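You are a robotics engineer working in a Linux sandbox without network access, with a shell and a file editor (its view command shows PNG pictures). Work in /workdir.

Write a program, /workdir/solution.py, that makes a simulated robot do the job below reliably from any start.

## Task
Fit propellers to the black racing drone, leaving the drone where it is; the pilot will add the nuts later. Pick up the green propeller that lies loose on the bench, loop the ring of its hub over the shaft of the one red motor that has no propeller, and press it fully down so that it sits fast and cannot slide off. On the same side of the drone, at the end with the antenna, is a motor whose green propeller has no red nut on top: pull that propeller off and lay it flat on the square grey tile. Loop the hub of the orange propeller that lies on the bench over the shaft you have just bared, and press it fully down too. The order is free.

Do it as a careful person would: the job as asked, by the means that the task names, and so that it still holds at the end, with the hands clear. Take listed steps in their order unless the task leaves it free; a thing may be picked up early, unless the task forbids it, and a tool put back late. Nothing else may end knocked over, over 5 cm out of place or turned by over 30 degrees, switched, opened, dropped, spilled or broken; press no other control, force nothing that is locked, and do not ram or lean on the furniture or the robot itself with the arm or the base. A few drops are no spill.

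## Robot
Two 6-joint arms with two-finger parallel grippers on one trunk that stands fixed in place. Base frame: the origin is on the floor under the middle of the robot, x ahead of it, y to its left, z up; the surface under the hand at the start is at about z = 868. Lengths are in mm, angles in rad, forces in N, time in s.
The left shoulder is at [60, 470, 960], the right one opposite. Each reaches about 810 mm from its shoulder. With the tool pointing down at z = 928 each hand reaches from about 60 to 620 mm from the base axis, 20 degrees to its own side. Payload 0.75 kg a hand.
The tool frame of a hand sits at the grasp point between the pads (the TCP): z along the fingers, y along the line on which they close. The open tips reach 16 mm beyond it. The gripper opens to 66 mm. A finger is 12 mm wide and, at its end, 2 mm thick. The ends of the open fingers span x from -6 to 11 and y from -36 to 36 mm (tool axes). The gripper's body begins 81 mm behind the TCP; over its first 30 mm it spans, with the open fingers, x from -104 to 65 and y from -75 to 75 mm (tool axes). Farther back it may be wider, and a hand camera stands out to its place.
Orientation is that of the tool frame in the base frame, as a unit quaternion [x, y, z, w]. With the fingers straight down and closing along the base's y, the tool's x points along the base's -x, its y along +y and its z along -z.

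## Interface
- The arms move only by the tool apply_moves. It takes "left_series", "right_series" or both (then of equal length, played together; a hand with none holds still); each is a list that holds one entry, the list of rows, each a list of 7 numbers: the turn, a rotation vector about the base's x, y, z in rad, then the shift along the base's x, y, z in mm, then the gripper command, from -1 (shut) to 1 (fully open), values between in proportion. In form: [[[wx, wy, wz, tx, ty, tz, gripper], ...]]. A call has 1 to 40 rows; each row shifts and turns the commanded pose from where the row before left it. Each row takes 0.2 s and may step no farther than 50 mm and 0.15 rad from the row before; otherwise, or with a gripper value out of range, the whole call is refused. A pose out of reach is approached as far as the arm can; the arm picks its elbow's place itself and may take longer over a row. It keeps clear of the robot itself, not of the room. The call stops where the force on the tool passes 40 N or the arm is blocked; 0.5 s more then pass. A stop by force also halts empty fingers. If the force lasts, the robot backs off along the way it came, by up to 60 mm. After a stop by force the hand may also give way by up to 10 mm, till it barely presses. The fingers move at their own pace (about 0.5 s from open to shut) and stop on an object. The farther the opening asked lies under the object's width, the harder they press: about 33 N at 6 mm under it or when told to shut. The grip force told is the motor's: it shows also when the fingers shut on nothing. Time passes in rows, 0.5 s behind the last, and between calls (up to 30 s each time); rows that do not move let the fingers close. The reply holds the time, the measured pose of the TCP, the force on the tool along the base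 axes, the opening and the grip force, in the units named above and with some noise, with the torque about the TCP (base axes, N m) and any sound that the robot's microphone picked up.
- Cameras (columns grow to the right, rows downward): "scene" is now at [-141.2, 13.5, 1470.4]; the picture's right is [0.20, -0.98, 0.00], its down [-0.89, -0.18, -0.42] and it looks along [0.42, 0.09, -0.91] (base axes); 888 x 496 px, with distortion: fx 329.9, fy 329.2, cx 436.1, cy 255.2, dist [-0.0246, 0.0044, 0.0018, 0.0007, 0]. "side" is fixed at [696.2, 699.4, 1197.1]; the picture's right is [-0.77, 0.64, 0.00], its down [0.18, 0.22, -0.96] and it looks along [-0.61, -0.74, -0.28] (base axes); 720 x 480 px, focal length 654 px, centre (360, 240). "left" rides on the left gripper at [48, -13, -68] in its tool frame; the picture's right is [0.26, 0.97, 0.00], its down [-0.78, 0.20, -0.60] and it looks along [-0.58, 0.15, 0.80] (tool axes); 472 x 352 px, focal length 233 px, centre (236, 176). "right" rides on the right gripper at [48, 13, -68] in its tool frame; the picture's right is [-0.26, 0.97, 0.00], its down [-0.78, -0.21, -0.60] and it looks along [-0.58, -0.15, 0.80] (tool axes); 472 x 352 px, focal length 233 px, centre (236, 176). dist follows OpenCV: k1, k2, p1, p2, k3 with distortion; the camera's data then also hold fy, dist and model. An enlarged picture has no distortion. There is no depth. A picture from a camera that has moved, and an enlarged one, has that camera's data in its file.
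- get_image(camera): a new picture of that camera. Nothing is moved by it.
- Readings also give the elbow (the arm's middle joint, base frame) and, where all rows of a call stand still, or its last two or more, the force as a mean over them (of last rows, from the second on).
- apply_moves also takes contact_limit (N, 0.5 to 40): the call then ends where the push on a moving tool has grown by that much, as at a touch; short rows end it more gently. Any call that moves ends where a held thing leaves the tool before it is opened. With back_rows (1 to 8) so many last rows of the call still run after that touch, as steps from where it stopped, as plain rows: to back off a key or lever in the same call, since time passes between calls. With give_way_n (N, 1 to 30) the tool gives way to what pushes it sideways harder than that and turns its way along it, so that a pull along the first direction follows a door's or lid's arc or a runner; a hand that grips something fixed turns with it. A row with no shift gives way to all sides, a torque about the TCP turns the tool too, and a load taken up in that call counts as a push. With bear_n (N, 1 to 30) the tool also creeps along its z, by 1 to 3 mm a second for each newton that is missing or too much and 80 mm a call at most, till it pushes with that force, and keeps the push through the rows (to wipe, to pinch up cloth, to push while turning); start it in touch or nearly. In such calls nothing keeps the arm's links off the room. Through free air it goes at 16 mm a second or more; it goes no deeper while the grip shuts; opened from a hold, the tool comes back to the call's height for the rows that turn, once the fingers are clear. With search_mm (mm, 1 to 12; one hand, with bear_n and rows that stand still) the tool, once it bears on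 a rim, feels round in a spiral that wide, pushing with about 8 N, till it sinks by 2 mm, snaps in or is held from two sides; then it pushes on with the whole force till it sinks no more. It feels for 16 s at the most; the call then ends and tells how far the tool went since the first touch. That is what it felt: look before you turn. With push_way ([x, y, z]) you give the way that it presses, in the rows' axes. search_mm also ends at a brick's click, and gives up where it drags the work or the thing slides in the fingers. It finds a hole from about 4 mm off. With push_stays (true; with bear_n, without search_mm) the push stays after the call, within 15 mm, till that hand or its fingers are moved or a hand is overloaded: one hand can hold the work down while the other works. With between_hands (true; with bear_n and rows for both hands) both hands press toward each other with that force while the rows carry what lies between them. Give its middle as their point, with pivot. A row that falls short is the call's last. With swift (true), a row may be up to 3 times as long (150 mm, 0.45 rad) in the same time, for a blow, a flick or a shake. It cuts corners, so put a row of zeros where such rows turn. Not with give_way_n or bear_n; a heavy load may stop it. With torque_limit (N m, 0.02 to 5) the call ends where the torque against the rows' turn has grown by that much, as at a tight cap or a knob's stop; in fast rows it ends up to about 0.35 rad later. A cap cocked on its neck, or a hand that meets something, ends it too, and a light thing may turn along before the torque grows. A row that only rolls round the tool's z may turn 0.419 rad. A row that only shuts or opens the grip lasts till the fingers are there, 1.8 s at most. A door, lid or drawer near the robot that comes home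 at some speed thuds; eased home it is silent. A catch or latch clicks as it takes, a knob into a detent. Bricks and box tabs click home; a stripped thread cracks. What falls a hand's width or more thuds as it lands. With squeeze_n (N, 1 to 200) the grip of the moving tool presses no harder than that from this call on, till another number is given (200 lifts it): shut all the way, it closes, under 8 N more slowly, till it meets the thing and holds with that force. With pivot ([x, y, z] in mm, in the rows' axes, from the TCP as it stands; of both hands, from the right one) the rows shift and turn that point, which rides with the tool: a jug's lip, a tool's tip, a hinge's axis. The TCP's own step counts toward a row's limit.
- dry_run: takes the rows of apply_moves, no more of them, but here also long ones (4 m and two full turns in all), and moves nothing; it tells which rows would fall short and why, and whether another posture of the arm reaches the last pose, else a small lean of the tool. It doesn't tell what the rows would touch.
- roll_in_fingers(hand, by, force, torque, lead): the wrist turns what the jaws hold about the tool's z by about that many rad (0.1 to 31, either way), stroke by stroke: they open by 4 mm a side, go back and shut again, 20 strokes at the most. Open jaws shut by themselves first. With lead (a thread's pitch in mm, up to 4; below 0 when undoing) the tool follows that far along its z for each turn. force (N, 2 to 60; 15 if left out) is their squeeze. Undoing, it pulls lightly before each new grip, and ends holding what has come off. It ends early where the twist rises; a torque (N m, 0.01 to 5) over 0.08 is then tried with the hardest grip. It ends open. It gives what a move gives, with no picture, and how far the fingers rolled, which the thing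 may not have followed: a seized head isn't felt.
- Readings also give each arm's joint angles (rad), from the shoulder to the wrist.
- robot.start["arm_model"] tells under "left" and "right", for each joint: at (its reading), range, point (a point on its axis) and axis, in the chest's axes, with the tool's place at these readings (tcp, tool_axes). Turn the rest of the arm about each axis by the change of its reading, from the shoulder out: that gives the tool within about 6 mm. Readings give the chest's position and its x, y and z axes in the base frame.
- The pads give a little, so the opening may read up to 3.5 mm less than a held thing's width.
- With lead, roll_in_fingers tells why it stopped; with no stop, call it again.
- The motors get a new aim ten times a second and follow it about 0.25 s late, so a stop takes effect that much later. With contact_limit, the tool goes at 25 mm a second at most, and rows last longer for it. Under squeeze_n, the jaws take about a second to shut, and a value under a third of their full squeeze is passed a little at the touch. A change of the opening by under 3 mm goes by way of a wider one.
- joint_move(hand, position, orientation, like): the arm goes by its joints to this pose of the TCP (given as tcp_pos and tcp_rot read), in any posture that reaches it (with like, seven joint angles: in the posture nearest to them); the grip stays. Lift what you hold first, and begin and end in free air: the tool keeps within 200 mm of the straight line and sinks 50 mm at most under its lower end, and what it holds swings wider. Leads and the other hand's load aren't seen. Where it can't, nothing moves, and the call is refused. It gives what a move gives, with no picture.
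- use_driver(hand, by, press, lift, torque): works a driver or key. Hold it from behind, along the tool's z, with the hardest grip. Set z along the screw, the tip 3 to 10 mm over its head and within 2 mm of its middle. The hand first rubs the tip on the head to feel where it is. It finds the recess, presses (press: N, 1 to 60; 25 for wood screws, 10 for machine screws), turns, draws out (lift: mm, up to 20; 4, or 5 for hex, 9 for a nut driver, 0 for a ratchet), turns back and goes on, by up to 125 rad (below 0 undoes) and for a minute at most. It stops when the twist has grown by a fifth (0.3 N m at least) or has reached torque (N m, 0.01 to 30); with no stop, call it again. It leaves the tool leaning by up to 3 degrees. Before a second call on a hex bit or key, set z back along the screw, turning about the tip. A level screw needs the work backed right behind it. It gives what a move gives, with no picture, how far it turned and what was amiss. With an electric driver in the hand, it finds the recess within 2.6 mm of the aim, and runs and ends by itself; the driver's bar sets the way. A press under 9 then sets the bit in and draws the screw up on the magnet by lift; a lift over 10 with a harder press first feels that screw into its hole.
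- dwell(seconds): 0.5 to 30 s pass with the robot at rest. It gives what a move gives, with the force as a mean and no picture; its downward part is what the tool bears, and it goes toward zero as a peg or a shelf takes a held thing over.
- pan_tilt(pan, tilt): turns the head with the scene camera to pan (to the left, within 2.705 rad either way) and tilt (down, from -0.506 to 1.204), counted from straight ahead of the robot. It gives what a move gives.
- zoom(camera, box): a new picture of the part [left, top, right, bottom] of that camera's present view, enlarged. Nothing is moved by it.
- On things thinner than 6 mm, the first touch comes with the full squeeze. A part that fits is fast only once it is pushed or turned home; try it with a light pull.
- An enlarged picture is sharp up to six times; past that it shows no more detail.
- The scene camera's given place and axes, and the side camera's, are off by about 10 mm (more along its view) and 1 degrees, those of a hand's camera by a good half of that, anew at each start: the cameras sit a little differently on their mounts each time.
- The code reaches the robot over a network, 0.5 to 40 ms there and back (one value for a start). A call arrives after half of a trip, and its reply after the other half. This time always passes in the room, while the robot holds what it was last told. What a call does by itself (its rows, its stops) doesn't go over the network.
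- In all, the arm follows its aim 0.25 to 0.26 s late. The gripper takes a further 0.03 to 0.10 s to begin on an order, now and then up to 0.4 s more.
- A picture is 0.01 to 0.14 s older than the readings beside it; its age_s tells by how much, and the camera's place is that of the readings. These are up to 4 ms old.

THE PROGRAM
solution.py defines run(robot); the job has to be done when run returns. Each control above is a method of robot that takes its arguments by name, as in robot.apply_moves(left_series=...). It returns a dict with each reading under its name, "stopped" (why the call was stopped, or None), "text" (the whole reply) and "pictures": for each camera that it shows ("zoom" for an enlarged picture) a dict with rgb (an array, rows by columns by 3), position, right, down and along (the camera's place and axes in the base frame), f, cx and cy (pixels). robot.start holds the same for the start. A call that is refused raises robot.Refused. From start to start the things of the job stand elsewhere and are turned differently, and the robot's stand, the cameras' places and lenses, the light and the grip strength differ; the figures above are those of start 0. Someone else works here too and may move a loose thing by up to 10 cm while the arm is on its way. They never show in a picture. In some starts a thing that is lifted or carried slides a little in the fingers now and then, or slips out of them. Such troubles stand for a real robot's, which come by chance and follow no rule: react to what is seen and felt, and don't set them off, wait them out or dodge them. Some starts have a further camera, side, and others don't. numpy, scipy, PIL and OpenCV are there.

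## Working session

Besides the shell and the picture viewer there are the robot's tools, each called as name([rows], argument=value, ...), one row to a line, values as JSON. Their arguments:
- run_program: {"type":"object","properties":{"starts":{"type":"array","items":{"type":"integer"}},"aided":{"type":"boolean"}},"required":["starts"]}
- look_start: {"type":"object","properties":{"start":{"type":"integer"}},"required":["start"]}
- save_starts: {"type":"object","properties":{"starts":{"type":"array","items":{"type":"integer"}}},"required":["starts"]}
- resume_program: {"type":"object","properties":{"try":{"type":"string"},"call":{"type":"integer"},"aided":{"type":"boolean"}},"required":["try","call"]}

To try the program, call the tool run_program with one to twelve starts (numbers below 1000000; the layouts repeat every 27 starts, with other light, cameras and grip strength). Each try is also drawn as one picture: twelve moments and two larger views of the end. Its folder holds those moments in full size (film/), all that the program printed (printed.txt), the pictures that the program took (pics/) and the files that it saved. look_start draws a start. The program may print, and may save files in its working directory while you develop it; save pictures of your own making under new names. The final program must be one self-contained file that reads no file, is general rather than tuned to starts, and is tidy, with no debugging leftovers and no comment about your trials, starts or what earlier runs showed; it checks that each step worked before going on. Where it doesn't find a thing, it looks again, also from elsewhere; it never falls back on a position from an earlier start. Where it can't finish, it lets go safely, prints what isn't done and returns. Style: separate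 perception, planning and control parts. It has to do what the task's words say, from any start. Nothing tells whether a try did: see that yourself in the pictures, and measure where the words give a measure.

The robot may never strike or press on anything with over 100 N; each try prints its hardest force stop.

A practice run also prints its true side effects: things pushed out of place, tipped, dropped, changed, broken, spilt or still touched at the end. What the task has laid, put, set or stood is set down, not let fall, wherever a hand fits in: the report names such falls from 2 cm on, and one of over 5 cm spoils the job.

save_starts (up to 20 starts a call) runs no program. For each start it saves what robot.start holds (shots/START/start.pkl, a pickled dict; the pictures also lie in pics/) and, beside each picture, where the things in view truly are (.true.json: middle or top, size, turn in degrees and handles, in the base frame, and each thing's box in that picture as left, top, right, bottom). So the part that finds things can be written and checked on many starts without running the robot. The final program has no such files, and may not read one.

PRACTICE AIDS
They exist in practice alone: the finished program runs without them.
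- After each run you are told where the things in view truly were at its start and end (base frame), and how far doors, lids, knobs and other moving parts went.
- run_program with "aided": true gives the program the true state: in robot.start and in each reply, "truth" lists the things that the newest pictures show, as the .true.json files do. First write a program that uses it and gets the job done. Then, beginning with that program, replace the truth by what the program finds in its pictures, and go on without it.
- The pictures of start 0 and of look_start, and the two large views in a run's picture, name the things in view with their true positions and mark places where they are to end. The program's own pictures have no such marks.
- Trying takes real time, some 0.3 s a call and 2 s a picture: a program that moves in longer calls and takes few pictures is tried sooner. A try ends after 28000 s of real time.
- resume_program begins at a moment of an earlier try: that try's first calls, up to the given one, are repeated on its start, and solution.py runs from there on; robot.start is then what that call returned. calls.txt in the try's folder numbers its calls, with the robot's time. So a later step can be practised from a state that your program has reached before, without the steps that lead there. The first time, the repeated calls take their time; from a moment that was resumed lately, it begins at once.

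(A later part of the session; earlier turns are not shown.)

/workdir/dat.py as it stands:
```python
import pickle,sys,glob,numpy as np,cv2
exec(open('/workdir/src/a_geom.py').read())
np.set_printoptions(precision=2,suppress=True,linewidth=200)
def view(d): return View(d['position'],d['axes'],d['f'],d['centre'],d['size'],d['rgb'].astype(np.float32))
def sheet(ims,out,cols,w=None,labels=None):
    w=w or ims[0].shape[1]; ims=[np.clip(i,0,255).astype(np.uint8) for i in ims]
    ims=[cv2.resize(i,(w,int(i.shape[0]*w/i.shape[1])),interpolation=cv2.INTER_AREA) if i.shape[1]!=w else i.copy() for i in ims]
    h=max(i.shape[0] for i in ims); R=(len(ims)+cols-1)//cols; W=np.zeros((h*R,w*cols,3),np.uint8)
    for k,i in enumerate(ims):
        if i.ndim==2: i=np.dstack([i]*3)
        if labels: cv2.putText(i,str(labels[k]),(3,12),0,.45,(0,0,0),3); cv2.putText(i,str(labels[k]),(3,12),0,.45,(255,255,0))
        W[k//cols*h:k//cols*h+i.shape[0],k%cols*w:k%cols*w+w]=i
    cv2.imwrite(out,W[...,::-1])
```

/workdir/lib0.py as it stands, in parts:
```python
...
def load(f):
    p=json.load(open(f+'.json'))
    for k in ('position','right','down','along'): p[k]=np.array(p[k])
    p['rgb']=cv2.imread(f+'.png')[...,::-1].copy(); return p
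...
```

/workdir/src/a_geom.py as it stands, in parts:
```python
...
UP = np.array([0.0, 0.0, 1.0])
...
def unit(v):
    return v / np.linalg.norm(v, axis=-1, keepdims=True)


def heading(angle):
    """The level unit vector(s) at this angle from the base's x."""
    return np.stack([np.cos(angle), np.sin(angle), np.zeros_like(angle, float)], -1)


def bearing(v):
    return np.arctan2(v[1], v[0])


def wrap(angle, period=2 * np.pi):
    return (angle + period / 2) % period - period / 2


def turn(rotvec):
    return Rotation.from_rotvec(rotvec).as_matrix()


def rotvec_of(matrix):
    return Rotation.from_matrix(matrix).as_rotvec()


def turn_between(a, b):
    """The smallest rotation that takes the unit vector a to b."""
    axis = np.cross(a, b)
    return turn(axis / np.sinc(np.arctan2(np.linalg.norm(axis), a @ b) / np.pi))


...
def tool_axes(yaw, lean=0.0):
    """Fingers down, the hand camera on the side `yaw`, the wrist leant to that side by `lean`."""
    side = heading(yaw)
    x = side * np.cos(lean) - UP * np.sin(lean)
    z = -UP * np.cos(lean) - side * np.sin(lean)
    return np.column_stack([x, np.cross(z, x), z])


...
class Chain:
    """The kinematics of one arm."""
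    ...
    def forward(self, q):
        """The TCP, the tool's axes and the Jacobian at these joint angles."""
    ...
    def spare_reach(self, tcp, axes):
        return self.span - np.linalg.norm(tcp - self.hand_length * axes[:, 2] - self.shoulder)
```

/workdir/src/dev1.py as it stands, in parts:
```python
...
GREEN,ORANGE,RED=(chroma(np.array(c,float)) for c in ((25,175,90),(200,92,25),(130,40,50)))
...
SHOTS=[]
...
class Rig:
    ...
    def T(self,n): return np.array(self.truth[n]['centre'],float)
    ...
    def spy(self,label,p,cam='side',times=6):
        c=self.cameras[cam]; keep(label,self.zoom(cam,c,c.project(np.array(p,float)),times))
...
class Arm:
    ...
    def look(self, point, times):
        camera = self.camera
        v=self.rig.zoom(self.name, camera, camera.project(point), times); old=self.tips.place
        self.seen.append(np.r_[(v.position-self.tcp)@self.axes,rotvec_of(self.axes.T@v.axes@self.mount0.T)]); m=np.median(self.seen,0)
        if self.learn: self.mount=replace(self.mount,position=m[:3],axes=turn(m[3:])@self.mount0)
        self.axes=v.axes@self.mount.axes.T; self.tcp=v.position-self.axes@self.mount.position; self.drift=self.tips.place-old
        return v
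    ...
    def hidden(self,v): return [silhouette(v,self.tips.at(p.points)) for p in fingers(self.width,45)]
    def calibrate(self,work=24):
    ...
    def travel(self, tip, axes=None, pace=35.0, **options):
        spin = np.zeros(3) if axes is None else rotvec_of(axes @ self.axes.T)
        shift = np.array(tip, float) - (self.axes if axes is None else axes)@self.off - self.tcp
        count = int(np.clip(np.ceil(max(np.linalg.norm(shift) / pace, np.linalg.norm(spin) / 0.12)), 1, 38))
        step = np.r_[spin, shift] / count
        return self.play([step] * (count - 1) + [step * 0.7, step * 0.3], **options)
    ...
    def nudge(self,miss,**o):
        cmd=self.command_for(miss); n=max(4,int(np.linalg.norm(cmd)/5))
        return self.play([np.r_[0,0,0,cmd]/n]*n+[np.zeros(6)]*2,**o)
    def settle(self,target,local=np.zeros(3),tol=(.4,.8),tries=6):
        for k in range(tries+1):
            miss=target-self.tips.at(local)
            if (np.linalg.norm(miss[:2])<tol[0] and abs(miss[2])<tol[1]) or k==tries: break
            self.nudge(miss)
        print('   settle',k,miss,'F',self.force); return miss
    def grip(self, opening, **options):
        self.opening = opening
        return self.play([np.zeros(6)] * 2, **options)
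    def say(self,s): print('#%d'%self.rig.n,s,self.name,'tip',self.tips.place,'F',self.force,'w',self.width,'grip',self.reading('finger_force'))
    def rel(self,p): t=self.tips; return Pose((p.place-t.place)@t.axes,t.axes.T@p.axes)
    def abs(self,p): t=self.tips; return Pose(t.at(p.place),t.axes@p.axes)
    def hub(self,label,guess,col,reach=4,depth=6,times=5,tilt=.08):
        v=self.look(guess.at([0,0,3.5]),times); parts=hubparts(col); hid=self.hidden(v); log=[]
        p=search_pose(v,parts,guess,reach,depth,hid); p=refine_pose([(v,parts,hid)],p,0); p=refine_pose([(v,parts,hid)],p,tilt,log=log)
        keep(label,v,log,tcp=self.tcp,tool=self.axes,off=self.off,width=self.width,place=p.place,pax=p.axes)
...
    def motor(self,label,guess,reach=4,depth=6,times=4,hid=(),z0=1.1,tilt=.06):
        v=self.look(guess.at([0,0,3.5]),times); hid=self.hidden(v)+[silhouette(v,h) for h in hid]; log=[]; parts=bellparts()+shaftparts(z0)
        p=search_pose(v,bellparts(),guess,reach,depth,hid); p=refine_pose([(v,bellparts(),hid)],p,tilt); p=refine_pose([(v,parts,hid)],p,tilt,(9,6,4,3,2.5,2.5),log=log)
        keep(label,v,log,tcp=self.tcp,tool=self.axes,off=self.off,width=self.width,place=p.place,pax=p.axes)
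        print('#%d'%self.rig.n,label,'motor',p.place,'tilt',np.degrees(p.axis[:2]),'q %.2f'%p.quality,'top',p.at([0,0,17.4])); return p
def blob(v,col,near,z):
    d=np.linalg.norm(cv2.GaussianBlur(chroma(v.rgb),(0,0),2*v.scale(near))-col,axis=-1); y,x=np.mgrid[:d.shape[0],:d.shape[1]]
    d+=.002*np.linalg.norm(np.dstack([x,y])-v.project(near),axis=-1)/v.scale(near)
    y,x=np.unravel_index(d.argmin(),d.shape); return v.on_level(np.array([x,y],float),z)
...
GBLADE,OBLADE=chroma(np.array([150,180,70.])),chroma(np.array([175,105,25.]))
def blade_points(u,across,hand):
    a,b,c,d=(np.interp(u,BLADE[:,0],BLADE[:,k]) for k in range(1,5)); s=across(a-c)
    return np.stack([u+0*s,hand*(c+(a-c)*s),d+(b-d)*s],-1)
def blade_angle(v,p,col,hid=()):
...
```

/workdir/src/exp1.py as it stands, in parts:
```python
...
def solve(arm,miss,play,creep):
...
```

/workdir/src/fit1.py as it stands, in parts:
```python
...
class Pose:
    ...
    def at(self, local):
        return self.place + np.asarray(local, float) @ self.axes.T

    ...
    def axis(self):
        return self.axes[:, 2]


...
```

```bash
cd /workdir && cat src/dev1.py
```

```text
import pickle
np.set_printoptions(precision=2,suppress=True,linewidth=200)
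OPEN_WIDTH=66.
GREEN,ORANGE,RED=(chroma(np.array(c,float)) for c in ((25,175,90),(200,92,25),(130,40,50)))
def hubparts(col,R=6.67,H=6.87,r=2.55,c=.3): return [Part(revolve((R-c,0),(R,c),(R,H-c),(R-c,H)),coloured_inside(col)),Part(revolve((R,H-c),(R-c,H)),any_edge,.4),Part(revolve((r,H)),any_edge,.7)]
def bellparts(): return [Part(revolve((13.4,0),(14,-1.5),(14,-14.8)),coloured_inside(RED)),Part(revolve((11.5,0)),dark_inside,.7),Part(revolve((13.4,0)),any_edge,.3)]
def shaftparts(z0=1.1): return [Part(revolve((2.5,z0),(2.5,15.4),(2.05,17.4)),any_edge,1),Part(revolve((1.15,17.4)),dark_inside,2)]
def fingers(w,h=12):
    a,t,k1,k2,ki,ko=5.05,1.5,.195,.39,.09,.46
    return [Part(np.array([(x,s*(w/2+y),0) for x in (-a,a) for y in (0,t)]+[(x,s*(w/2+y),-h) for x in (-a-k2*h,a+k1*h) for y in (ki*h,t+ko*h)],float),dark_inside,1,lambda l:l[:,2]>-h+.5) for s in (1,-1)]
def draw(v,log,mag=1):
    im=cv2.resize(np.clip(v.rgb,0,255).astype(np.uint8),None,fx=mag,fy=mag,interpolation=cv2.INTER_CUBIC)
    for vw,part,local,px,n,miss,sure in log:
        if vw is not v: continue
        for p,nn,m,s in zip(px,n,miss,sure):
            c=(0,0,255) if abs(m)<1 and s>.3 else (255,255,0) if s>.3 else (255,255,255)
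            cv2.circle(im,tuple(np.round((p*mag-.5)*16).astype(int)),9,c,-1,cv2.LINE_AA,4)
    return im
SHOTS=[]
def keep(name,v,log=(),**extra):
    SHOTS.append((name,draw(v,log),dict(position=v.position,axes=v.axes,f=v.f,centre=v.centre,size=v.size,rgb=v.rgb.astype(np.uint8),**extra)))
def dump():
    pickle.dump({f'{k}_{n}':d for k,(n,_,d) in enumerate(SHOTS)},open('data.pkl','wb'))
    for s in range(0,len(SHOTS),12):
        W=np.zeros((352*3,472*4,3),np.uint8)
        for k,(n,i,_) in enumerate(SHOTS[s:s+12]):
            f=min(472/i.shape[1],352/i.shape[0]); i=cv2.resize(i,None,fx=f,fy=f,interpolation=cv2.INTER_AREA)[:352,:472].copy() if f!=1 else i
            cv2.putText(i,f'{s+k} {n}',(3,14),0,.5,(0,0,0),3); cv2.putText(i,f'{s+k} {n}',(3,14),0,.5,(255,255,0))
            W[k//4*352:k//4*352+i.shape[0],k%4*472:k%4*472+i.shape[1]]=i
        cv2.imwrite(f'sheet{s//12}.jpg',W[:352*(-(-len(SHOTS[s:s+12])//4)),:,::-1],[1,90])
K=np.array([130.,150,330,25,110,20]); MID=np.array([0,.8,.25,0,0,0]); PL=np.array([3,19,6,5,3.5,4])*1e-3; CREEP=np.array([.4,0,.4,0,.4,0])
class Rig:
    def __init__(self, robot):
        self.robot, self.state = robot, robot.start
        self.cameras = {n: View.of(p) for n, p in robot.start["pictures"].items()}
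        self.left, self.right = Arm(self, "left"), Arm(self, "right")
        self.n = 0; self.truth = {}; self.note(robot.start)
    def note(self, r):
        t = r.get('truth') or []
        if isinstance(t, dict): t = t.get('things', [])
        for x in t: self.truth[x['name']] = x
    def T(self,n): return np.array(self.truth[n]['centre'],float)
    def call(self, name, **arguments):
        reply = getattr(self.robot, name)(**arguments)
        self.n += 1; self.note(reply)
        if "left_tcp_pos" in reply: self.state = reply; self.left.read(); self.right.read()
        if reply.get('stopped'): print('  #%d STOP'%self.n,reply['stopped'])
        for l in reply.get('text','').splitlines():
            if any(w in l.lower() for w in ('sound','heard','click','thud','note')): print('  #%d'%self.n,l)
        return reply
    def zoom(self, name, camera, pixel, times):
        half = camera.size / times / 2
        middle = np.clip(pixel, half, camera.size - half)
        box = [*(middle - half).tolist(), *(middle + half).tolist()]
        return View.of(self.call("zoom", camera=name, box=box)["pictures"]["zoom"])
    def spy(self,label,p,cam='side',times=6):
        c=self.cameras[cam]; keep(label,self.zoom(cam,c,c.project(np.array(p,float)),times))
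    def head(self,pan,tilt):
        self.call('pan_tilt',pan=pan,tilt=tilt); self.cameras['scene']=View.of(self.call('get_image',camera='scene')['pictures']['scene'])
class Arm:
    def __init__(self, rig, name):
        self.rig, self.name = rig, name
        start = rig.state
        self.chain = Chain(start["arm_model"][name], start["chest position"], start["chest axes"])
        camera = rig.cameras[name]; self.read()
        self.mount = replace(camera, position=(camera.position - self.tcp) @ self.axes, axes=self.axes.T @ camera.axes, rgb=None)
        self.seen=[]; self.learn=True; self.mount0=self.mount.axes; self.opening = OPEN_WIDTH; self.off=np.array([0,0,16.])
    def reading(self, key): return np.array(self.rig.state[f"{self.name}_{key}"], float)
    def read(self): self.tcp=self.reading("tcp_pos"); self.axes=Rotation.from_quat(self.reading("tcp_rot")).as_matrix()
    joints = property(lambda self: self.reading("joint angles")[self.chain.used])
    width = property(lambda self: float(self.reading("width")))
    force = property(lambda self: self.reading("wrist_force"))
    tips = property(lambda self: Pose(self.tcp+self.axes@self.off,self.axes))
    @property
    def camera(self): return replace(self.mount, position=self.tcp + self.axes @ self.mount.position, axes=self.axes @ self.mount.axes)
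    def look(self, point, times):
        camera = self.camera
        v=self.rig.zoom(self.name, camera, camera.project(point), times); old=self.tips.place
        self.seen.append(np.r_[(v.position-self.tcp)@self.axes,rotvec_of(self.axes.T@v.axes@self.mount0.T)]); m=np.median(self.seen,0)
        if self.learn: self.mount=replace(self.mount,position=m[:3],axes=turn(m[3:])@self.mount0)
        self.axes=v.axes@self.mount.axes.T; self.tcp=v.position-self.axes@self.mount.position; self.drift=self.tips.place-old
        return v
    def local(self,v): return replace(v,position=(v.position-self.tcp)@self.axes,axes=self.axes.T@v.axes)
    def hidden(self,v): return [silhouette(v,self.tips.at(p.points)) for p in fingers(self.width,45)]
    def calibrate(self,work=24):
        self.grip(66); self.rig.call('dwell',seconds=2); a=self.local(self.look(self.tips.place,1.7)); wa=self.width; self.learn=False
        self.grip(work); b=self.local(self.look(self.tips.place,4)); wb=self.width
        p=search_pose(a,fingers(wa),Pose(np.array([0,0,16.]),np.eye(3)),13,15); log=[]
        p=search_pose(a,fingers(wa),p,3,3)
        p=refine_pose([(a,fingers(wa),())],p,0,(8,6,4,3)); p1=p.place
        p=search_pose(b,fingers(wb),p,1.5,0)
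        p=refine_pose([(a,fingers(wa),()),(b,fingers(wb),())],p,0,(6,4,3,3),log=log)
        print(self.name,'fingers',p1,p.place,p.quality,wa,wb); self.off=p.place; keep('cal',b,log)
    def play(self, steps, **options):
        grip = 2 * self.opening / OPEN_WIDTH - 1
        rows = [[*map(float, step), grip] for step in steps]
        return self.rig.call("apply_moves", **{f"{self.name}_series": [rows]}, **options)
    def travel(self, tip, axes=None, pace=35.0, **options):
        spin = np.zeros(3) if axes is None else rotvec_of(axes @ self.axes.T)
        shift = np.array(tip, float) - (self.axes if axes is None else axes)@self.off - self.tcp
        count = int(np.clip(np.ceil(max(np.linalg.norm(shift) / pace, np.linalg.norm(spin) / 0.12)), 1, 38))
        step = np.r_[spin, shift] / count
        return self.play([step] * (count - 1) + [step * 0.7, step * 0.3], **options)
    def command_for(self,miss):
        _,R,J=self.chain.forward(self.joints)
        Jw=J[:3]+np.cross(J[3:].T,-self.chain.hand_length*R[:,2]).T
        tau=Jw.T@self.force/1000+J[3:].T@self.reading('wrist_torque')
        lead=np.clip(-(tau-MID)/K,-PL,PL); lead[[0,3,5]]*=.5; inv=np.linalg.pinv(J)[:,:3]; cmd=np.zeros(3); p=PL*(1-CREEP)
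        for _ in range(300):
            l=lead+inv@cmd; m=miss-J[:3]@(l-np.clip(l,-p,p))
            if np.linalg.norm(m)<.1: break
            cmd+=.3*m
        return cmd
    def nudge(self,miss,**o):
        cmd=self.command_for(miss); n=max(4,int(np.linalg.norm(cmd)/5))
        return self.play([np.r_[0,0,0,cmd]/n]*n+[np.zeros(6)]*2,**o)
    def settle(self,target,local=np.zeros(3),tol=(.4,.8),tries=6):
        for k in range(tries+1):
            miss=target-self.tips.at(local)
            if (np.linalg.norm(miss[:2])<tol[0] and abs(miss[2])<tol[1]) or k==tries: break
            self.nudge(miss)
        print('   settle',k,miss,'F',self.force); return miss
    def grip(self, opening, **options):
        self.opening = opening
        return self.play([np.zeros(6)] * 2, **options)
    def say(self,s): print('#%d'%self.rig.n,s,self.name,'tip',self.tips.place,'F',self.force,'w',self.width,'grip',self.reading('finger_force'))
    def rel(self,p): t=self.tips; return Pose((p.place-t.place)@t.axes,t.axes.T@p.axes)
    def abs(self,p): t=self.tips; return Pose(t.at(p.place),t.axes@p.axes)
    def hub(self,label,guess,col,reach=4,depth=6,times=5,tilt=.08):
        v=self.look(guess.at([0,0,3.5]),times); parts=hubparts(col); hid=self.hidden(v); log=[]
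        p=search_pose(v,parts,guess,reach,depth,hid); p=refine_pose([(v,parts,hid)],p,0); p=refine_pose([(v,parts,hid)],p,tilt,log=log)
        keep(label,v,log,tcp=self.tcp,tool=self.axes,off=self.off,width=self.width,place=p.place,pax=p.axes)
        t=self.tips; print('#%d'%self.rig.n,label,'hub',p.place,'tilt',np.degrees(p.axis[:2]),'q %.2f'%p.quality,'in tool',(p.place-t.place)@t.axes,np.degrees((p.axis@t.axes)[:2]),'drift',self.drift); return p
    def motor(self,label,guess,reach=4,depth=6,times=4,hid=(),z0=1.1,tilt=.06):
        v=self.look(guess.at([0,0,3.5]),times); hid=self.hidden(v)+[silhouette(v,h) for h in hid]; log=[]; parts=bellparts()+shaftparts(z0)
        p=search_pose(v,bellparts(),guess,reach,depth,hid); p=refine_pose([(v,bellparts(),hid)],p,tilt); p=refine_pose([(v,parts,hid)],p,tilt,(9,6,4,3,2.5,2.5),log=log)
        keep(label,v,log,tcp=self.tcp,tool=self.axes,off=self.off,width=self.width,place=p.place,pax=p.axes)
        print('#%d'%self.rig.n,label,'motor',p.place,'tilt',np.degrees(p.axis[:2]),'q %.2f'%p.quality,'top',p.at([0,0,17.4])); return p
def blob(v,col,near,z):
    d=np.linalg.norm(cv2.GaussianBlur(chroma(v.rgb),(0,0),2*v.scale(near))-col,axis=-1); y,x=np.mgrid[:d.shape[0],:d.shape[1]]
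    d+=.002*np.linalg.norm(np.dstack([x,y])-v.project(near),axis=-1)/v.scale(near)
    y,x=np.unravel_index(d.argmin(),d.shape); return v.on_level(np.array([x,y],float),z)
def run(robot):
    try: job(Rig(robot))
    finally: dump()
BLADE=np.array([[5.5,3.5,4.8,-4.7,3.1],[9,3.6,5.3,-5.8,2.3],[13,3.6,6.7,-8.7,.8],[17,3.6,7.8,-11.6,.1],[21,3.6,8,-12.6,0],[28,3.4,8.4,-12.7,.4],[36,2.8,8.4,-11.6,2.2],[44,2.1,8.3,-10.9,3.7],[52,.9,8.2,-10.7,4.6],[58,-.8,8.1,-11,5.3],[62,-4,7.7,-11.4,6]])
BLADE*=.981
GBLADE,OBLADE=chroma(np.array([150,180,70.])),chroma(np.array([175,105,25.]))
def blade_points(u,across,hand):
    a,b,c,d=(np.interp(u,BLADE[:,0],BLADE[:,k]) for k in range(1,5)); s=across(a-c)
    return np.stack([u+0*s,hand*(c+(a-c)*s),d+(b-d)*s],-1)
def blade_angle(v,p,col,hid=()):
    u=np.arange(10,58,1.5); like=-np.linalg.norm(chroma(cv2.GaussianBlur(v.rgb,(0,0),.5*v.scale(p.place)))-col,axis=-1); like=like.astype(np.float32)
    ok=np.ones(like.shape,np.float32)
    for h in hid: cv2.fillConvexPoly(ok,h.astype(np.int32),0)
    ang=np.radians(np.arange(0,360,.5)); Rm=Rotation.from_rotvec(ang[:,None]*UP).as_matrix(); best=[]
    for hand in (1,-1):
        P=[np.vstack([blade_points(u,lambda c:1+k/c,hand),blade_points(u,lambda c:-k/c,hand)]) for k in (-1.2,1.2)]
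        px=[v.project(p.at(np.einsum('aij,nj->ani',Rm,q))) for q in P]
        g=v.shows(px[0])*v.shows(px[1])*sample(ok,px[0])*sample(ok,px[1])
        s=(np.tanh((sample(like,px[0])-sample(like,px[1]))/.05)*g).sum(1).reshape(3,-1).sum(0)/(g.sum(1).reshape(3,-1).sum(0)+10)
        s=ndimage.gaussian_filter1d(s,2,mode='wrap'); best.append((s.max(),ang[s.argmax()],hand))
    print('   blades',' '.join('%.2f %.1f %d;'%(s,np.degrees(a),h) for s,a,h in best)); return max(best)[1:]
def lastview(): d=SHOTS[-1][2]; return View(d['position'],d['axes'],d['f'],d['centre'],d['size'],d['rgb'].astype(np.float32))
```

```bash
cd /workdir && cat src/exp2.py dv.py
```

```text
def job(rig):
    L,R=rig.left,rig.right
    L.travel([330,300,1120]); 
    green=rig.T('front left propeller')-[1.7,12.9,5]
    yaw=np.radians(240); A=tool_axes(yaw)
    R.travel([*R.tips.place[:2],1090]); R.travel(green+[0,0,200],A); R.travel(green+[30,-40,110],A); R.calibrate(17.5); SHOTS.pop(); print(R.mount.position); R.travel(green+[0,0,55],A)
    h=Pose(green,np.eye(3))
    for name,e,dl,z,lean,w in (('-25',-.5,7,3,-25,11),('-35',-1,7,3,-35,11),('-15',0,7,3,-15,11),('+15',0,7,3,15,11),('+25',.5,7,3,25,11),('+35',1,7,3,35,11)):
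        print('=====',name); R.grip(17)
        v=R.look(h.place,2); h=R.hub('far',Pose(blob(v,GREEN,h.place,h.place[2]+4)-[0,0,4],np.eye(3)),GREEN,4,25,4); SHOTS.pop(); a,hand=blade_angle(v,h,GBLADE,R.hidden(v))
        yaw=np.radians(235); yaw+=wrap(a+np.pi/3*(lean<0)+hand*np.radians(dl)-yaw,2*np.pi/3)
        A=turn_between(UP,h.axis)@tool_axes(yaw,np.radians(lean)); loc=np.array([e,0,0.])
        R.travel(h.at([0,0,40])-A@loc,A,pace=10); R.travel(h.at([0,0,25])-A@loc,A,pace=10); h=R.hub('near',h,GREEN,10,10,4); SHOTS.pop()
        R.settle(h.at([0,0,13]),loc,tries=3); h=R.hub('nearer',h,GREEN); SHOTS.pop()
        R.settle(h.at([0,0,9]),loc,tries=3); h=R.hub('nearest',h,GREEN); SHOTS.pop(); cross(R,h)
        R.nudge(h.at([0,0,z])-R.tips.at(loc)); R.say('down'); h=R.hub(name+' down',h,GREEN); SHOTS.pop(); cross(R,h)
        R.grip(w); R.say('shut'); h=R.hub(name+' shut',h,GREEN,tilt=.2); rel=R.rel(h); cross(R,h)
        R.nudge(8*UP); R.play([[0]*6]*20); R.say('up'); g=R.hub('up',R.abs(rel),GREEN,8,tilt=.2); cross(R,g)
        R.nudge(-7*UP); R.grip(17.5)
        R.nudge(15*UP); R.travel(h.at([0,0,55]),tool_axes(yaw))
def cross(R,h):
    r=R.rel(h); z=-r.place[2]/r.axis[2]; print('      edge crosses at z=%.2f e=%.2f y=%.2f'%(z,*r.at([0,0,z])[:2]),'tilt',np.degrees(np.arcsin(r.axis[:2])),'q %.2f'%h.quality,R.drift)
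import pickle,sys,glob,json,numpy as np,cv2
from PIL import Image
for f in ('a_geom','fit1','dev1'): exec(open(f'/workdir/src/{f}.py').read())
from dat import sheet
def view(d): return View(d['position'],d['axes'],d['f'],d['centre'],d['size'],d['rgb'].astype(np.float32))
def pic(path):
    j=json.load(open(path[:-4]+'.json')); return j,np.array(Image.open(path).convert('RGB'))
```

View /workdir/start0/pics/000_scene.png

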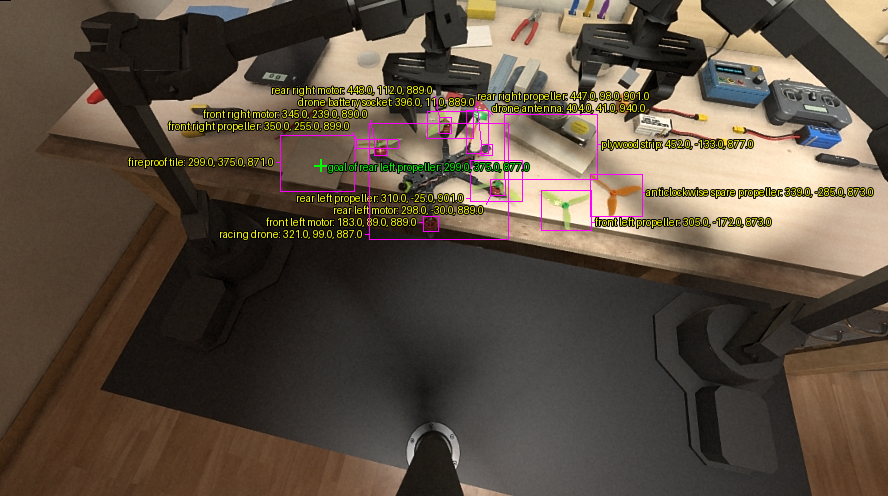

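View /workdir/runs/016_start0/sheet0.jpg

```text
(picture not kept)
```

```bash
cd /workdir && cat dat.py && python3 -c "
import json
j=json.load(open('shots/1/pics/000_scene.true.json'))
print(json.dumps(j)[:3500])
" ; ls shots/1/pics; python3 -c "
import pickle
d=pickle.load(open('runs/007_start1/data.pkl','rb'))
print(list(d.keys()))"
```

```text
import pickle,sys,glob,numpy as np,cv2
exec(open('/workdir/src/a_geom.py').read())
np.set_printoptions(precision=2,suppress=True,linewidth=200)
def view(d): return View(d['position'],d['axes'],d['f'],d['centre'],d['size'],d['rgb'].astype(np.float32))
def sheet(ims,out,cols,w=None,labels=None):
    w=w or ims[0].shape[1]; ims=[np.clip(i,0,255).astype(np.uint8) for i in ims]
    ims=[cv2.resize(i,(w,int(i.shape[0]*w/i.shape[1])),interpolation=cv2.INTER_AREA) if i.shape[1]!=w else i.copy() for i in ims]
    h=max(i.shape[0] for i in ims); R=(len(ims)+cols-1)//cols; W=np.zeros((h*R,w*cols,3),np.uint8)
    for k,i in enumerate(ims):
        if i.ndim==2: i=np.dstack([i]*3)
        if labels: cv2.putText(i,str(labels[k]),(3,12),0,.45,(0,0,0),3); cv2.putText(i,str(labels[k]),(3,12),0,.45,(255,255,0))
        W[k//cols*h:k//cols*h+i.shape[0],k%cols*w:k%cols*w+w]=i
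    cv2.imwrite(out,W[...,::-1])
{"time_s": 0.0, "things": [{"name": "front left motor", "centre": [233.0, 139.0, 889.0], "moves": "turns", "axis": [0.0, 0.0, 1.0], "pivot": [233.0, 139.0, 876.0], "now": -0.0, "shut_open": [0.0, 360.0], "box": [387, 211, 404, 229]}, {"name": "rear left propeller", "centre": [360.0, 25.0, 901.0], "size": [111.0, 105.0, 9.0], "yaw": -90.0, "tilt": 0, "foot_top_z": [897.0, 906.0], "box": [439, 147, 498, 190]}, {"name": "fireproof tile", "centre": [349.0, 425.0, 871.0], "size": [130.0, 130.0, 7.0], "yaw": -90.0, "tilt": 0, "foot_top_z": [868.0, 874.0], "box": [219, 132, 306, 191]}, {"name": "rear left motor", "centre": [348.0, 20.0, 889.0], "moves": "turns", "axis": [0.0, 0.0, 1.0], "pivot": [348.0, 20.0, 876.0], "now": -0.0, "shut_open": [0.0, 360.0], "box": [463, 166, 479, 184]}, {"name": "racing drone", "centre": [371.0, 149.0, 887.0], "size": [264.0, 213.0, 39.0], "yaw": -135.0, "tilt": 0, "foot_top_z": [868.0, 907.0], "box": [323, 108, 484, 238]}, {"name": "drone antenna", "centre": [454.0, 91.0, 940.0], "size": [47.0, 63.0, 79.0], "yaw": -135.0, "tilt": 0, "foot_top_z": [901.0, 979.0], "box": [433, 90, 454, 139]}, {"name": "front right propeller nut", "centre": [407.0, 294.0, 905.0], "size": [9.0, 8.0, 7.0], "yaw": -85.0, "tilt": 40, "foot_top_z": [899.0, 911.0]}, {"name": "front left propeller", "centre": [355.0, -122.0, 873.0], "size": [111.0, 105.0, 9.0], "yaw": -30.0, "tilt": 0, "foot_top_z": [868.0, 877.0], "box": [520, 176, 578, 219]}, {"name": "front right propeller", "centre": [400.0, 305.0, 899.0], "size": [102.0, 111.0, 9.0], "yaw": -85.0, "tilt": 40, "foot_top_z": [851.0, 948.0], "box": [306, 128, 361, 139]}, {"name": "front right motor", "centre": [395.0, 289.0, 890.0], "moves": "turns", "axis": [0.6, 0.23, 0.77], "pivot":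 [388.0, 286.0, 881.0], "now": -0.0, "shut_open": [0.0, 360.0], "box": [327, 129, 343, 147]}, {"name": "rear right propeller nut", "centre": [498.0, 162.0, 908.0], "size": [9.0, 8.0, 7.0], "yaw": -90.0, "tilt": 0, "foot_top_z": [905.0, 911.0]}, {"name": "rear right propeller", "centre": [497.0, 148.0, 901.0], "size": [99.0, 112.0, 9.0], "yaw": -90.0, "tilt": 0, "foot_top_z": [897.0, 906.0], "box": [387, 87, 440, 125]}, {"name": "drone battery socket", "centre": [446.0, 61.0, 889.0], "moves": "turns", "axis": [-0.74, -0.67, 0.0], "pivot": [440.0, 67.0, 887.0], "now": -0.0, "shut_open": [0.0, 25.0], "box": [450, 127, 463, 140]}, {"name": "rear right motor", "centre": [498.0, 162.0, 889.0], "moves": "turns", "axis": [0.0, 0.0, 1.0], "pivot": [498.0, 162.0, 876.0], "now": -0.0, "shut_open": [0.0, 360.0], "box": [402, 102, 416, 120]}, {"name": "anticlockwise spare propeller", "centre": [389.0, -235.0, 873.0], "size": [111.0, 105.0, 9.0], "yaw": -90.0, "tilt": 0, "foot_top_z": [868.0, 877.0], "box": [578, 154, 636, 199]}, {"name": "plywood strip", "centre": [502.0, -83.0, 877.0], "size": [200.0, 70.0, 18.0], "yaw": -117.0, "tilt": 0, "foot_top_z": [868.0, 885.0], "box": [477, 94, 583, 161]}]}
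000_left.json
000_left.png
000_left.true.json
000_right.json
000_right.png
000_right.true.json
000_scene.json
000_scene.png
000_scene.true.json
000_side.json
000_side.png
000_side.true.json
['scene', 'over', 'drone', 'tile', 'props', 'green_wide', 'green_tips', 'green_far', 'green_near', 'green_near2', 'orange_wide', 'orange_tips', 'orange_far', 'orange_near', 'orange_near2', 'rear_wide', 'rear_tips', 'rear_far', 'rear_near', 'rear_near2', 'bare_wide', 'bare_tips', 'bare_far', 'bare_near', 'bare_near2', 'lrear_wide', 'lrear_tips', 'lrear_far', 'lrear_near', 'lrear_near2', 'ltile_wide', 'ltile_tips', 'ltile_far', 'ltile_near', 'ltile_near2', 'truth']
```

```bash
cd /workdir && cat >> src/dev1.py <<'EOF'
def ik(chain,q,tcp,axes,n=30):
    p0,R0,_=chain.forward(q); spin=rotvec_of(axes@R0.T); q=q.copy(); worst=9
    for s in np.r_[np.linspace(0,1,n),1,1,1]:
        for _ in range(2):
            p,R,J=chain.forward(q); e=np.r_[(p0+s*(tcp-p0)-p)/200,rotvec_of(turn(s*spin)@R0@R.T)]; J=J/np.r_[200,200,200,1,1,1][:,None]
            q+=np.linalg.solve(J.T@J+1e-4*np.eye(6),J.T@e)
        worst=min(worst,(q-chain.limits[:,0]).min(),(chain.limits[:,1]-q).min())
    return q,worst,np.linalg.norm(e[:3])*200
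def cross(R,h):
    r=R.rel(h); z=-r.place[2]/r.axis[2]; print('      edge crosses at z=%.2f e=%.2f y=%.2f'%(z,*r.at([0,0,z])[:2]),'tilt',np.degrees(np.arcsin(r.axis[:2])),'q %.2f'%h.quality,R.drift)
EOF
cat > t6.py <<'EOF'
from dv import *
s=pickle.load(open('shots/0/start.pkl','rb'))
for name in ('right','left'):
    ch=Chain(s['arm_model'][name],s['chest position'],s['chest axes']); print(name,ch.limits.T)
    q0=np.array(s[name+'_joint angles'])[ch.used]
    for lab,p in ((('greenA',(303,-185,872)),('orangeA',(359,-289,872)),('orangeC',(459,-289,872)),('bareA',(183,89,900)),('bareB',(233,139,900)),('bareB+',(233,139,960)),('rearA',(298,-30,900)),('rearC',(398,-30,900))) if name=='right' else (('rearA',(298,-30,900)),('rearC',(398,-30,900)),('tileA',(299,375,878)),('tileB',(349,425,878)),('bareA',(183,89,900)))):
        p=np.array(p,float); az=np.degrees(bearing(p-ch.shoulder)); print(lab,'az %.0f'%az,'d %.0f'%np.linalg.norm((p-ch.shoulder)[:2]))
        for d in (-120,-90,-60,-45,-30,-15,15,30,45,60,90,120):
            A=tool_axes(np.radians(az+d),np.radians(-30)); t=p-16*A[:,2]
            q,_,_=ik(ch,q0,p+[0,0,150]-unit(p-ch.shoulder)*100,tool_axes(np.radians(az+180-np.sign(d)*90)*1 if 0 else np.radians(az+180)))
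            q,_,_=ik(ch,q,p+[0,0,150]-unit(p-ch.shoulder)*100,tool_axes(np.radians(az+np.sign(d)*90)))
            q,w,e=ik(ch,q,t,A); print('   ',d,np.degrees(q).round(0),'margin %.0f'%np.degrees(w),'err %.1f'%e,'spare %.0f'%ch.spare_reach(t,A))
EOF
python3 t6.py | awk 'NR<=2 || !/^    (-120|120|-90|90|15|-15) /'
```

```text
right [[-3.05 -1.82  0.03 -3.05 -1.83 -3.05]
 [ 3.05  1.22  3.11  3.05  2.2   3.05]]
greenA az 50 d 374
    -60 [ 66.   8. 121. -39.  50. -78.] margin 40 err 0.0 spare 258
    -45 [ 64.   4. 127. -41.  41. -91.] margin 40 err 0.0 spare 283
    -30 [  60.    1.  131.  -40.   31. -107.] margin 40 err 0.0 spare 303
    30 [ 39.   1. 131.  40.  31. 107.] margin 40 err 0.0 spare 303
    45 [ 35.   4. 127.  41.  41.  91.] margin 40 err 0.0 spare 283
    60 [ 33.   8. 121.  39.  50.  78.] margin 40 err 0.0 spare 258
orangeA az 31 d 349
    -60 [ 49.   4. 126. -40.  50. -76.] margin 39 err 0.0 spare 281
    -45 [ 47.   0. 132. -42.  40. -88.] margin 39 err 0.0 spare 306
    -30 [  43.   -3.  136.  -41.   30. -105.] margin 39 err 0.0 spare 326
    30 [ 19.  -3. 136.  41.  30. 105.] margin 39 err 0.0 spare 326
    45 [ 16.   0. 132.  42.  40.  88.] margin 39 err 0.0 spare 306
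    60 [ 14.   4. 126.  40.  50.  76.] margin 39 err 0.0 spare 281
orangeC az 24 d 438
    -60 [ 38.  18. 107. -37.  53. -84.] margin 40 err 0.0 spare 198
    -45 [ 36.  14. 113. -38.  43. -97.] margin 40 err 0.0 spare 223
    -30 [  33.   10.  118.  -36.   33. -114.] margin 40 err 0.0 spare 243
    30 [ 15.  10. 118.  36.  33. 114.] margin 40 err 0.0 spare 243
    45 [ 12.  14. 113.  38.  43.  97.] margin 40 err 0.0 spare 223
    60 [ 11.  18. 107.  37.  53.  84.] margin 40 err 0.0 spare 198
bareA az 78 d 572
    -60 [  88.   39.   64.  -30.   69. -101.] margin 26 err 0.0 spare 64
    -45 [  86.   34.   74.  -29.   57. -114.] margin 26 err 0.0 spare 88
    -30 [  84.   30.   81.  -24.   47. -131.] margin 26 err 0.0 spare 108
    30 [ 71.  30.  81.  24.  47. 131.] margin 26 err 0.0 spare 108
    45 [ 69.  34.  74.  29.  57. 114.] margin 26 err 0.0 spare 88
    60 [ 67.  39.  64.  30.  69. 100.] margin 26 err 0.0 spare 64
bareB az 74 d 633
    -60 [  83.   59.   27.  -28.   83. -110.] margin 11 err 0.0 spare 6
    -45 [  82.   48.   47.  -26.   67. -121.] margin 14 err 0.0 spare 30
    -30 [  80.   43.   58.  -21.   56. -136.] margin 14 err 0.0 spare 49
    30 [ 68.  43.  58.  21.  56. 136.] margin 10 err 0.0 spare 49
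    45 [ 66.  48.  47.  26.  67. 121.] margin 10 err 0.0 spare 30
    60 [ 65.  59.  27.  28.  83. 110.] margin 10 err 0.0 spare 6
bareB+ az 74 d 633
    -60 [ -97.  283. -362.  -27.  270. -294.] margin -377 err 12.3 spare -10
    -45 [ -98.  265. -324.  -24.  259. -316.] margin -326 err 0.0 spare 14
    -30 [-100.  259. -311.  -17.  258. -332.] margin -313 err 0.0 spare 32
    30 [ 68.  78. -26.  17. 102. 152.] margin -28 err 0.0 spare 32
    45 [ 66.  72. -13.  24. 100. 136.] margin -15 err 0.0 spare 14
    60 [ 65.  51.  32.  27.  86. 112.] margin -28 err 11.1 spare -10
rearA az 62 d 500
    -60 [ 73.  25.  89. -33.  61. -93.] margin 34 err 0.0 spare 133
    -45 [  72.   21.   96.  -32.   50. -107.] margin 34 err 0.0 spare 157
    -30 [  69.   17.  101.  -28.   41. -124.] margin 34 err 0.0 spare 176
    30 [ 54.  17. 101.  28.  41. 124.] margin 34 err 0.0 spare 176
    45 [ 51.  21.  96.  32.  50. 107.] margin 34 err 0.0 spare 157
    60 [50. 25. 89. 33. 61. 93.] margin 34 err 0.0 spare 133
rearC az 52 d 555
    -60 [ 63.  35.  71. -31.  66. -99.] margin 29 err 0.0 spare 81
    -45 [  62.   30.   80.  -30.   55. -112.] margin 29 err 0.0 spare 105
    -30 [  59.   27.   86.  -25.   45. -129.] margin 29 err 0.0 spare 124
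    30 [ 46.  27.  86.  25.  45. 129.] margin 29 err 0.0 spare 124
    45 [ 43.  30.  80.  30.  55. 112.] margin 29 err 0.0 spare 105
    60 [42. 35. 71. 31. 66. 98.] margin 29 err 0.0 spare 81
left [[-3.05 -1.82  0.03 -3.05 -1.83 -3.05]
 [ 3.05  1.22  3.11  3.05  2.2   3.05]]
rearA az -65 d 554
    -60 [54. 35. 71. 31. 66. 98.] margin 29 err 0.0 spare 82
    -45 [ 55.  30.  80.  30.  55. 112.] margin 29 err 0.0 spare 106
    -30 [ 58.  26.  86.  25.  45. 129.] margin 29 err 0.0 spare 125
    30 [  71.   26.   86.  -25.   45. -129.] margin 29 err 0.0 spare 125
    45 [  74.   30.   80.  -30.   55. -112.] margin 29 err 0.0 spare 106
    60 [ 75.  35.  71. -31.  66. -98.] margin 29 err 0.0 spare 82
rearC az -56 d 604
    -60 [ 46.  47.  50.  29.  74. 104.] margin 20 err 0.0 spare 34
    -45 [ 48.  40.  62.  27.  62. 117.] margin 20 err 0.0 spare 58
    -30 [ 50.  36.  70.  22.  51. 133.] margin 20 err 0.0 spare 77
    30 [  62.   36.   70.  -22.   51. -134.] margin 20 err 0.0 spare 77
    45 [  64.   40.   62.  -27.   62. -117.] margin 20 err 0.0 spare 58
    60 [  66.   47.   50.  -29.   74. -105.] margin 20 err 0.0 spare 34
tileA az -22 d 257
    -60 [ -3. -11. 143.  39.  52.  69.] margin 31 err 0.0 spare 359
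    -45 [ -1. -16. 148.  42.  44.  83.] margin 30 err 0.0 spare 383
    -30 [  3. -22. 152.  41.  35. 101.] margin 26 err 0.0 spare 404
    30 [  40.  -22.  152.  -41.   35. -101.] margin 26 err 0.0 spare 404
    45 [ 45. -16. 148. -42.  44. -83.] margin 30 err 0.0 spare 383
    60 [ 46. -11. 143. -39.  52. -70.] margin 31 err 0.0 spare 359
tileB az -9 d 292
    -60 [-13.  -5. 137.  40.  51.  72.] margin 35 err 0.0 spare 329
    -45 [-11. -10. 142.  42.  42.  85.] margin 35 err 0.0 spare 354
    -30 [ -6. -14. 146.  41.  33. 103.] margin 32 err 0.0 spare 375
    30 [  24.  -14.  146.  -41.   33. -103.] margin 32 err 0.0 spare 375
    45 [ 28. -10. 142. -42.  42. -85.] margin 35 err 0.0 spare 354
    60 [ 30.  -5. 137. -40.  51. -72.] margin 35 err 0.0 spare 329
bareA az -72 d 400
    -60 [ 57.   9. 113.  36.  55.  84.] margin 36 err 0.0 spare 225
    -45 [ 59.   5. 119.  37.  45.  98.] margin 36 err 0.0 spare 250
    -30 [ 62.   1. 124.  33.  36. 116.] margin 36 err 0.0 spare 269
    30 [  82.    1.  124.  -33.   36. -116.] margin 36 err 0.0 spare 269
    45 [ 85.   5. 119. -37.  45. -98.] margin 36 err 0.0 spare 250
    60 [ 87.   9. 113. -36.  55. -84.] margin 36 err 0.0 spare 225
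```

```bash
cd /workdir && cat > src/exp4.py <<'EOF'
LEAN=np.radians(-30)
def bladehulls(p,a,hand):
    out=[p.at(hubparts(GREEN)[0].points)]
    for k in range(3):
        for u in (np.array([5.5,9,13,17]),np.arange(17,62,4.)):
            P=np.vstack([blade_points(u,lambda c:1+0*c,hand),blade_points(u,lambda c:0*c,hand)]); out.append(p.at(P@turn(UP*(a+k*2*np.pi/3)).T))
    return out
def pick(R,guess,col,bcol,want,z=3,w=11):
    R.grip(17)
    v=R.look(guess,2); h=R.hub('far',Pose(blob(v,col,guess,guess[2]+4)-[0,0,4],np.eye(3)),col,4,25,4); SHOTS.pop(); a,hand=blade_angle(v,h,bcol,R.hidden(v))
    yaw=want+wrap(a+np.pi/3+hand*np.radians(7)-want,2*np.pi/3); print('yaw',np.degrees(yaw))
    A=turn_between(UP,h.axis)@tool_axes(yaw,LEAN); loc=np.array([-.7,0,0.])
    R.travel(h.at([0,0,25])-A@loc,A,pace=10); h=R.hub('near',h,col,10,10,4); SHOTS.pop()
    R.settle(h.at([0,0,13]),loc,tries=3); h=R.hub('nearer',h,col); SHOTS.pop()
    R.settle(h.at([0,0,9]),loc,tries=3); h=R.hub('nearest',h,col); SHOTS.pop(); cross(R,h)
    R.nudge(h.at([0,0,z])-R.tips.at(loc)); R.say('down'); h=R.hub('down',h,col); SHOTS.pop(); cross(R,h)
    R.grip(w); R.say('shut'); h=R.hub('shut',h,col,tilt=.2); SHOTS.pop(); rel=R.rel(h); cross(R,h)
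    R.nudge(10*UP); R.say('up'); g=R.hub('up',R.abs(rel),col,8,tilt=.2); cross(R,g)
    g=Pose(g.place,turn_between(UP,g.axis)@turn(UP*a))
    return R.rel(g),hand
def job(rig):
    L,R=rig.left,rig.right
    L.travel([330,300,1120]); 
    green=rig.T('front left propeller')-[1.7,12.9,5]
    yaw=np.radians(5); A=tool_axes(yaw,LEAN)
    R.travel([*R.tips.place[:2],1090]); R.travel(green+[0,0,200],tool_axes(np.radians(290))); R.travel(green+[40,-40,110],A); R.calibrate(17.5); SHOTS.pop(); R.travel(green+[0,0,55],A)
    rel,hand=pick(R,green,GREEN,GBLADE,yaw)
    R.travel(R.tips.place+[0,0,90])
    m=Pose(rig.T('front left motor')+[0,0,6.7],np.eye(3)); yaw=bearing(m.place-R.chain.shoulder)-np.radians(30)
    A=tool_axes(yaw,LEAN); A=turn_between(A@rel.axis,UP)@A
    R.travel(m.place+[0,0,65]-20*heading(yaw),A); R.travel(m.place+[0,0,40]-22*heading(yaw),A,pace=10); R.say('over')
    def both(label,m,rel,**k):
        h=R.hub(label,R.abs(rel),GREEN,3,3,tilt=.1); h.axes=turn_between(R.abs(rel).axis,h.axis)@R.abs(rel).axes; rel=R.rel(h)
        m=R.motor(label,m,hid=bladehulls(h,0,hand),**k); h=R.abs(rel); print('      hub in motor',(h.place-m.place)@m.axes,'tilt',np.degrees((h.axis@m.axes)[:2]),'F',R.force); return m,rel
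    m,rel=both('aside',m,rel,reach=12,depth=15,times=3)
    A=turn_between(R.abs(rel).axis,m.axis)@R.axes
    R.travel(m.at([0,0,26])-18*heading(yaw)-A@rel.place,A,pace=5); m,rel=both('aside2',m,rel,times=3.5)
    R.settle(m.at([0,0,22]),rel.place); m2,rel=both('above',m,rel); rig.spy('above',m.at([0,0,15]))
    R.settle(m.at([0,0,19.5]),rel.place); m2,rel=both('above2',m,rel); rig.spy('above2',m.at([0,0,15]))
    for z in (16,12,8):
        R.nudge(m.at([0,0,z])-R.tips.at(rel.place)); R.say('z%d'%z); m2,rel=both('z%d'%z,m,rel); rig.spy('z%d'%z,m.at([0,0,15]))
EOF
cat src/a_geom.py src/fit1.py src/dev1.py src/exp4.py > solution.py
```

```text
(no output)
```

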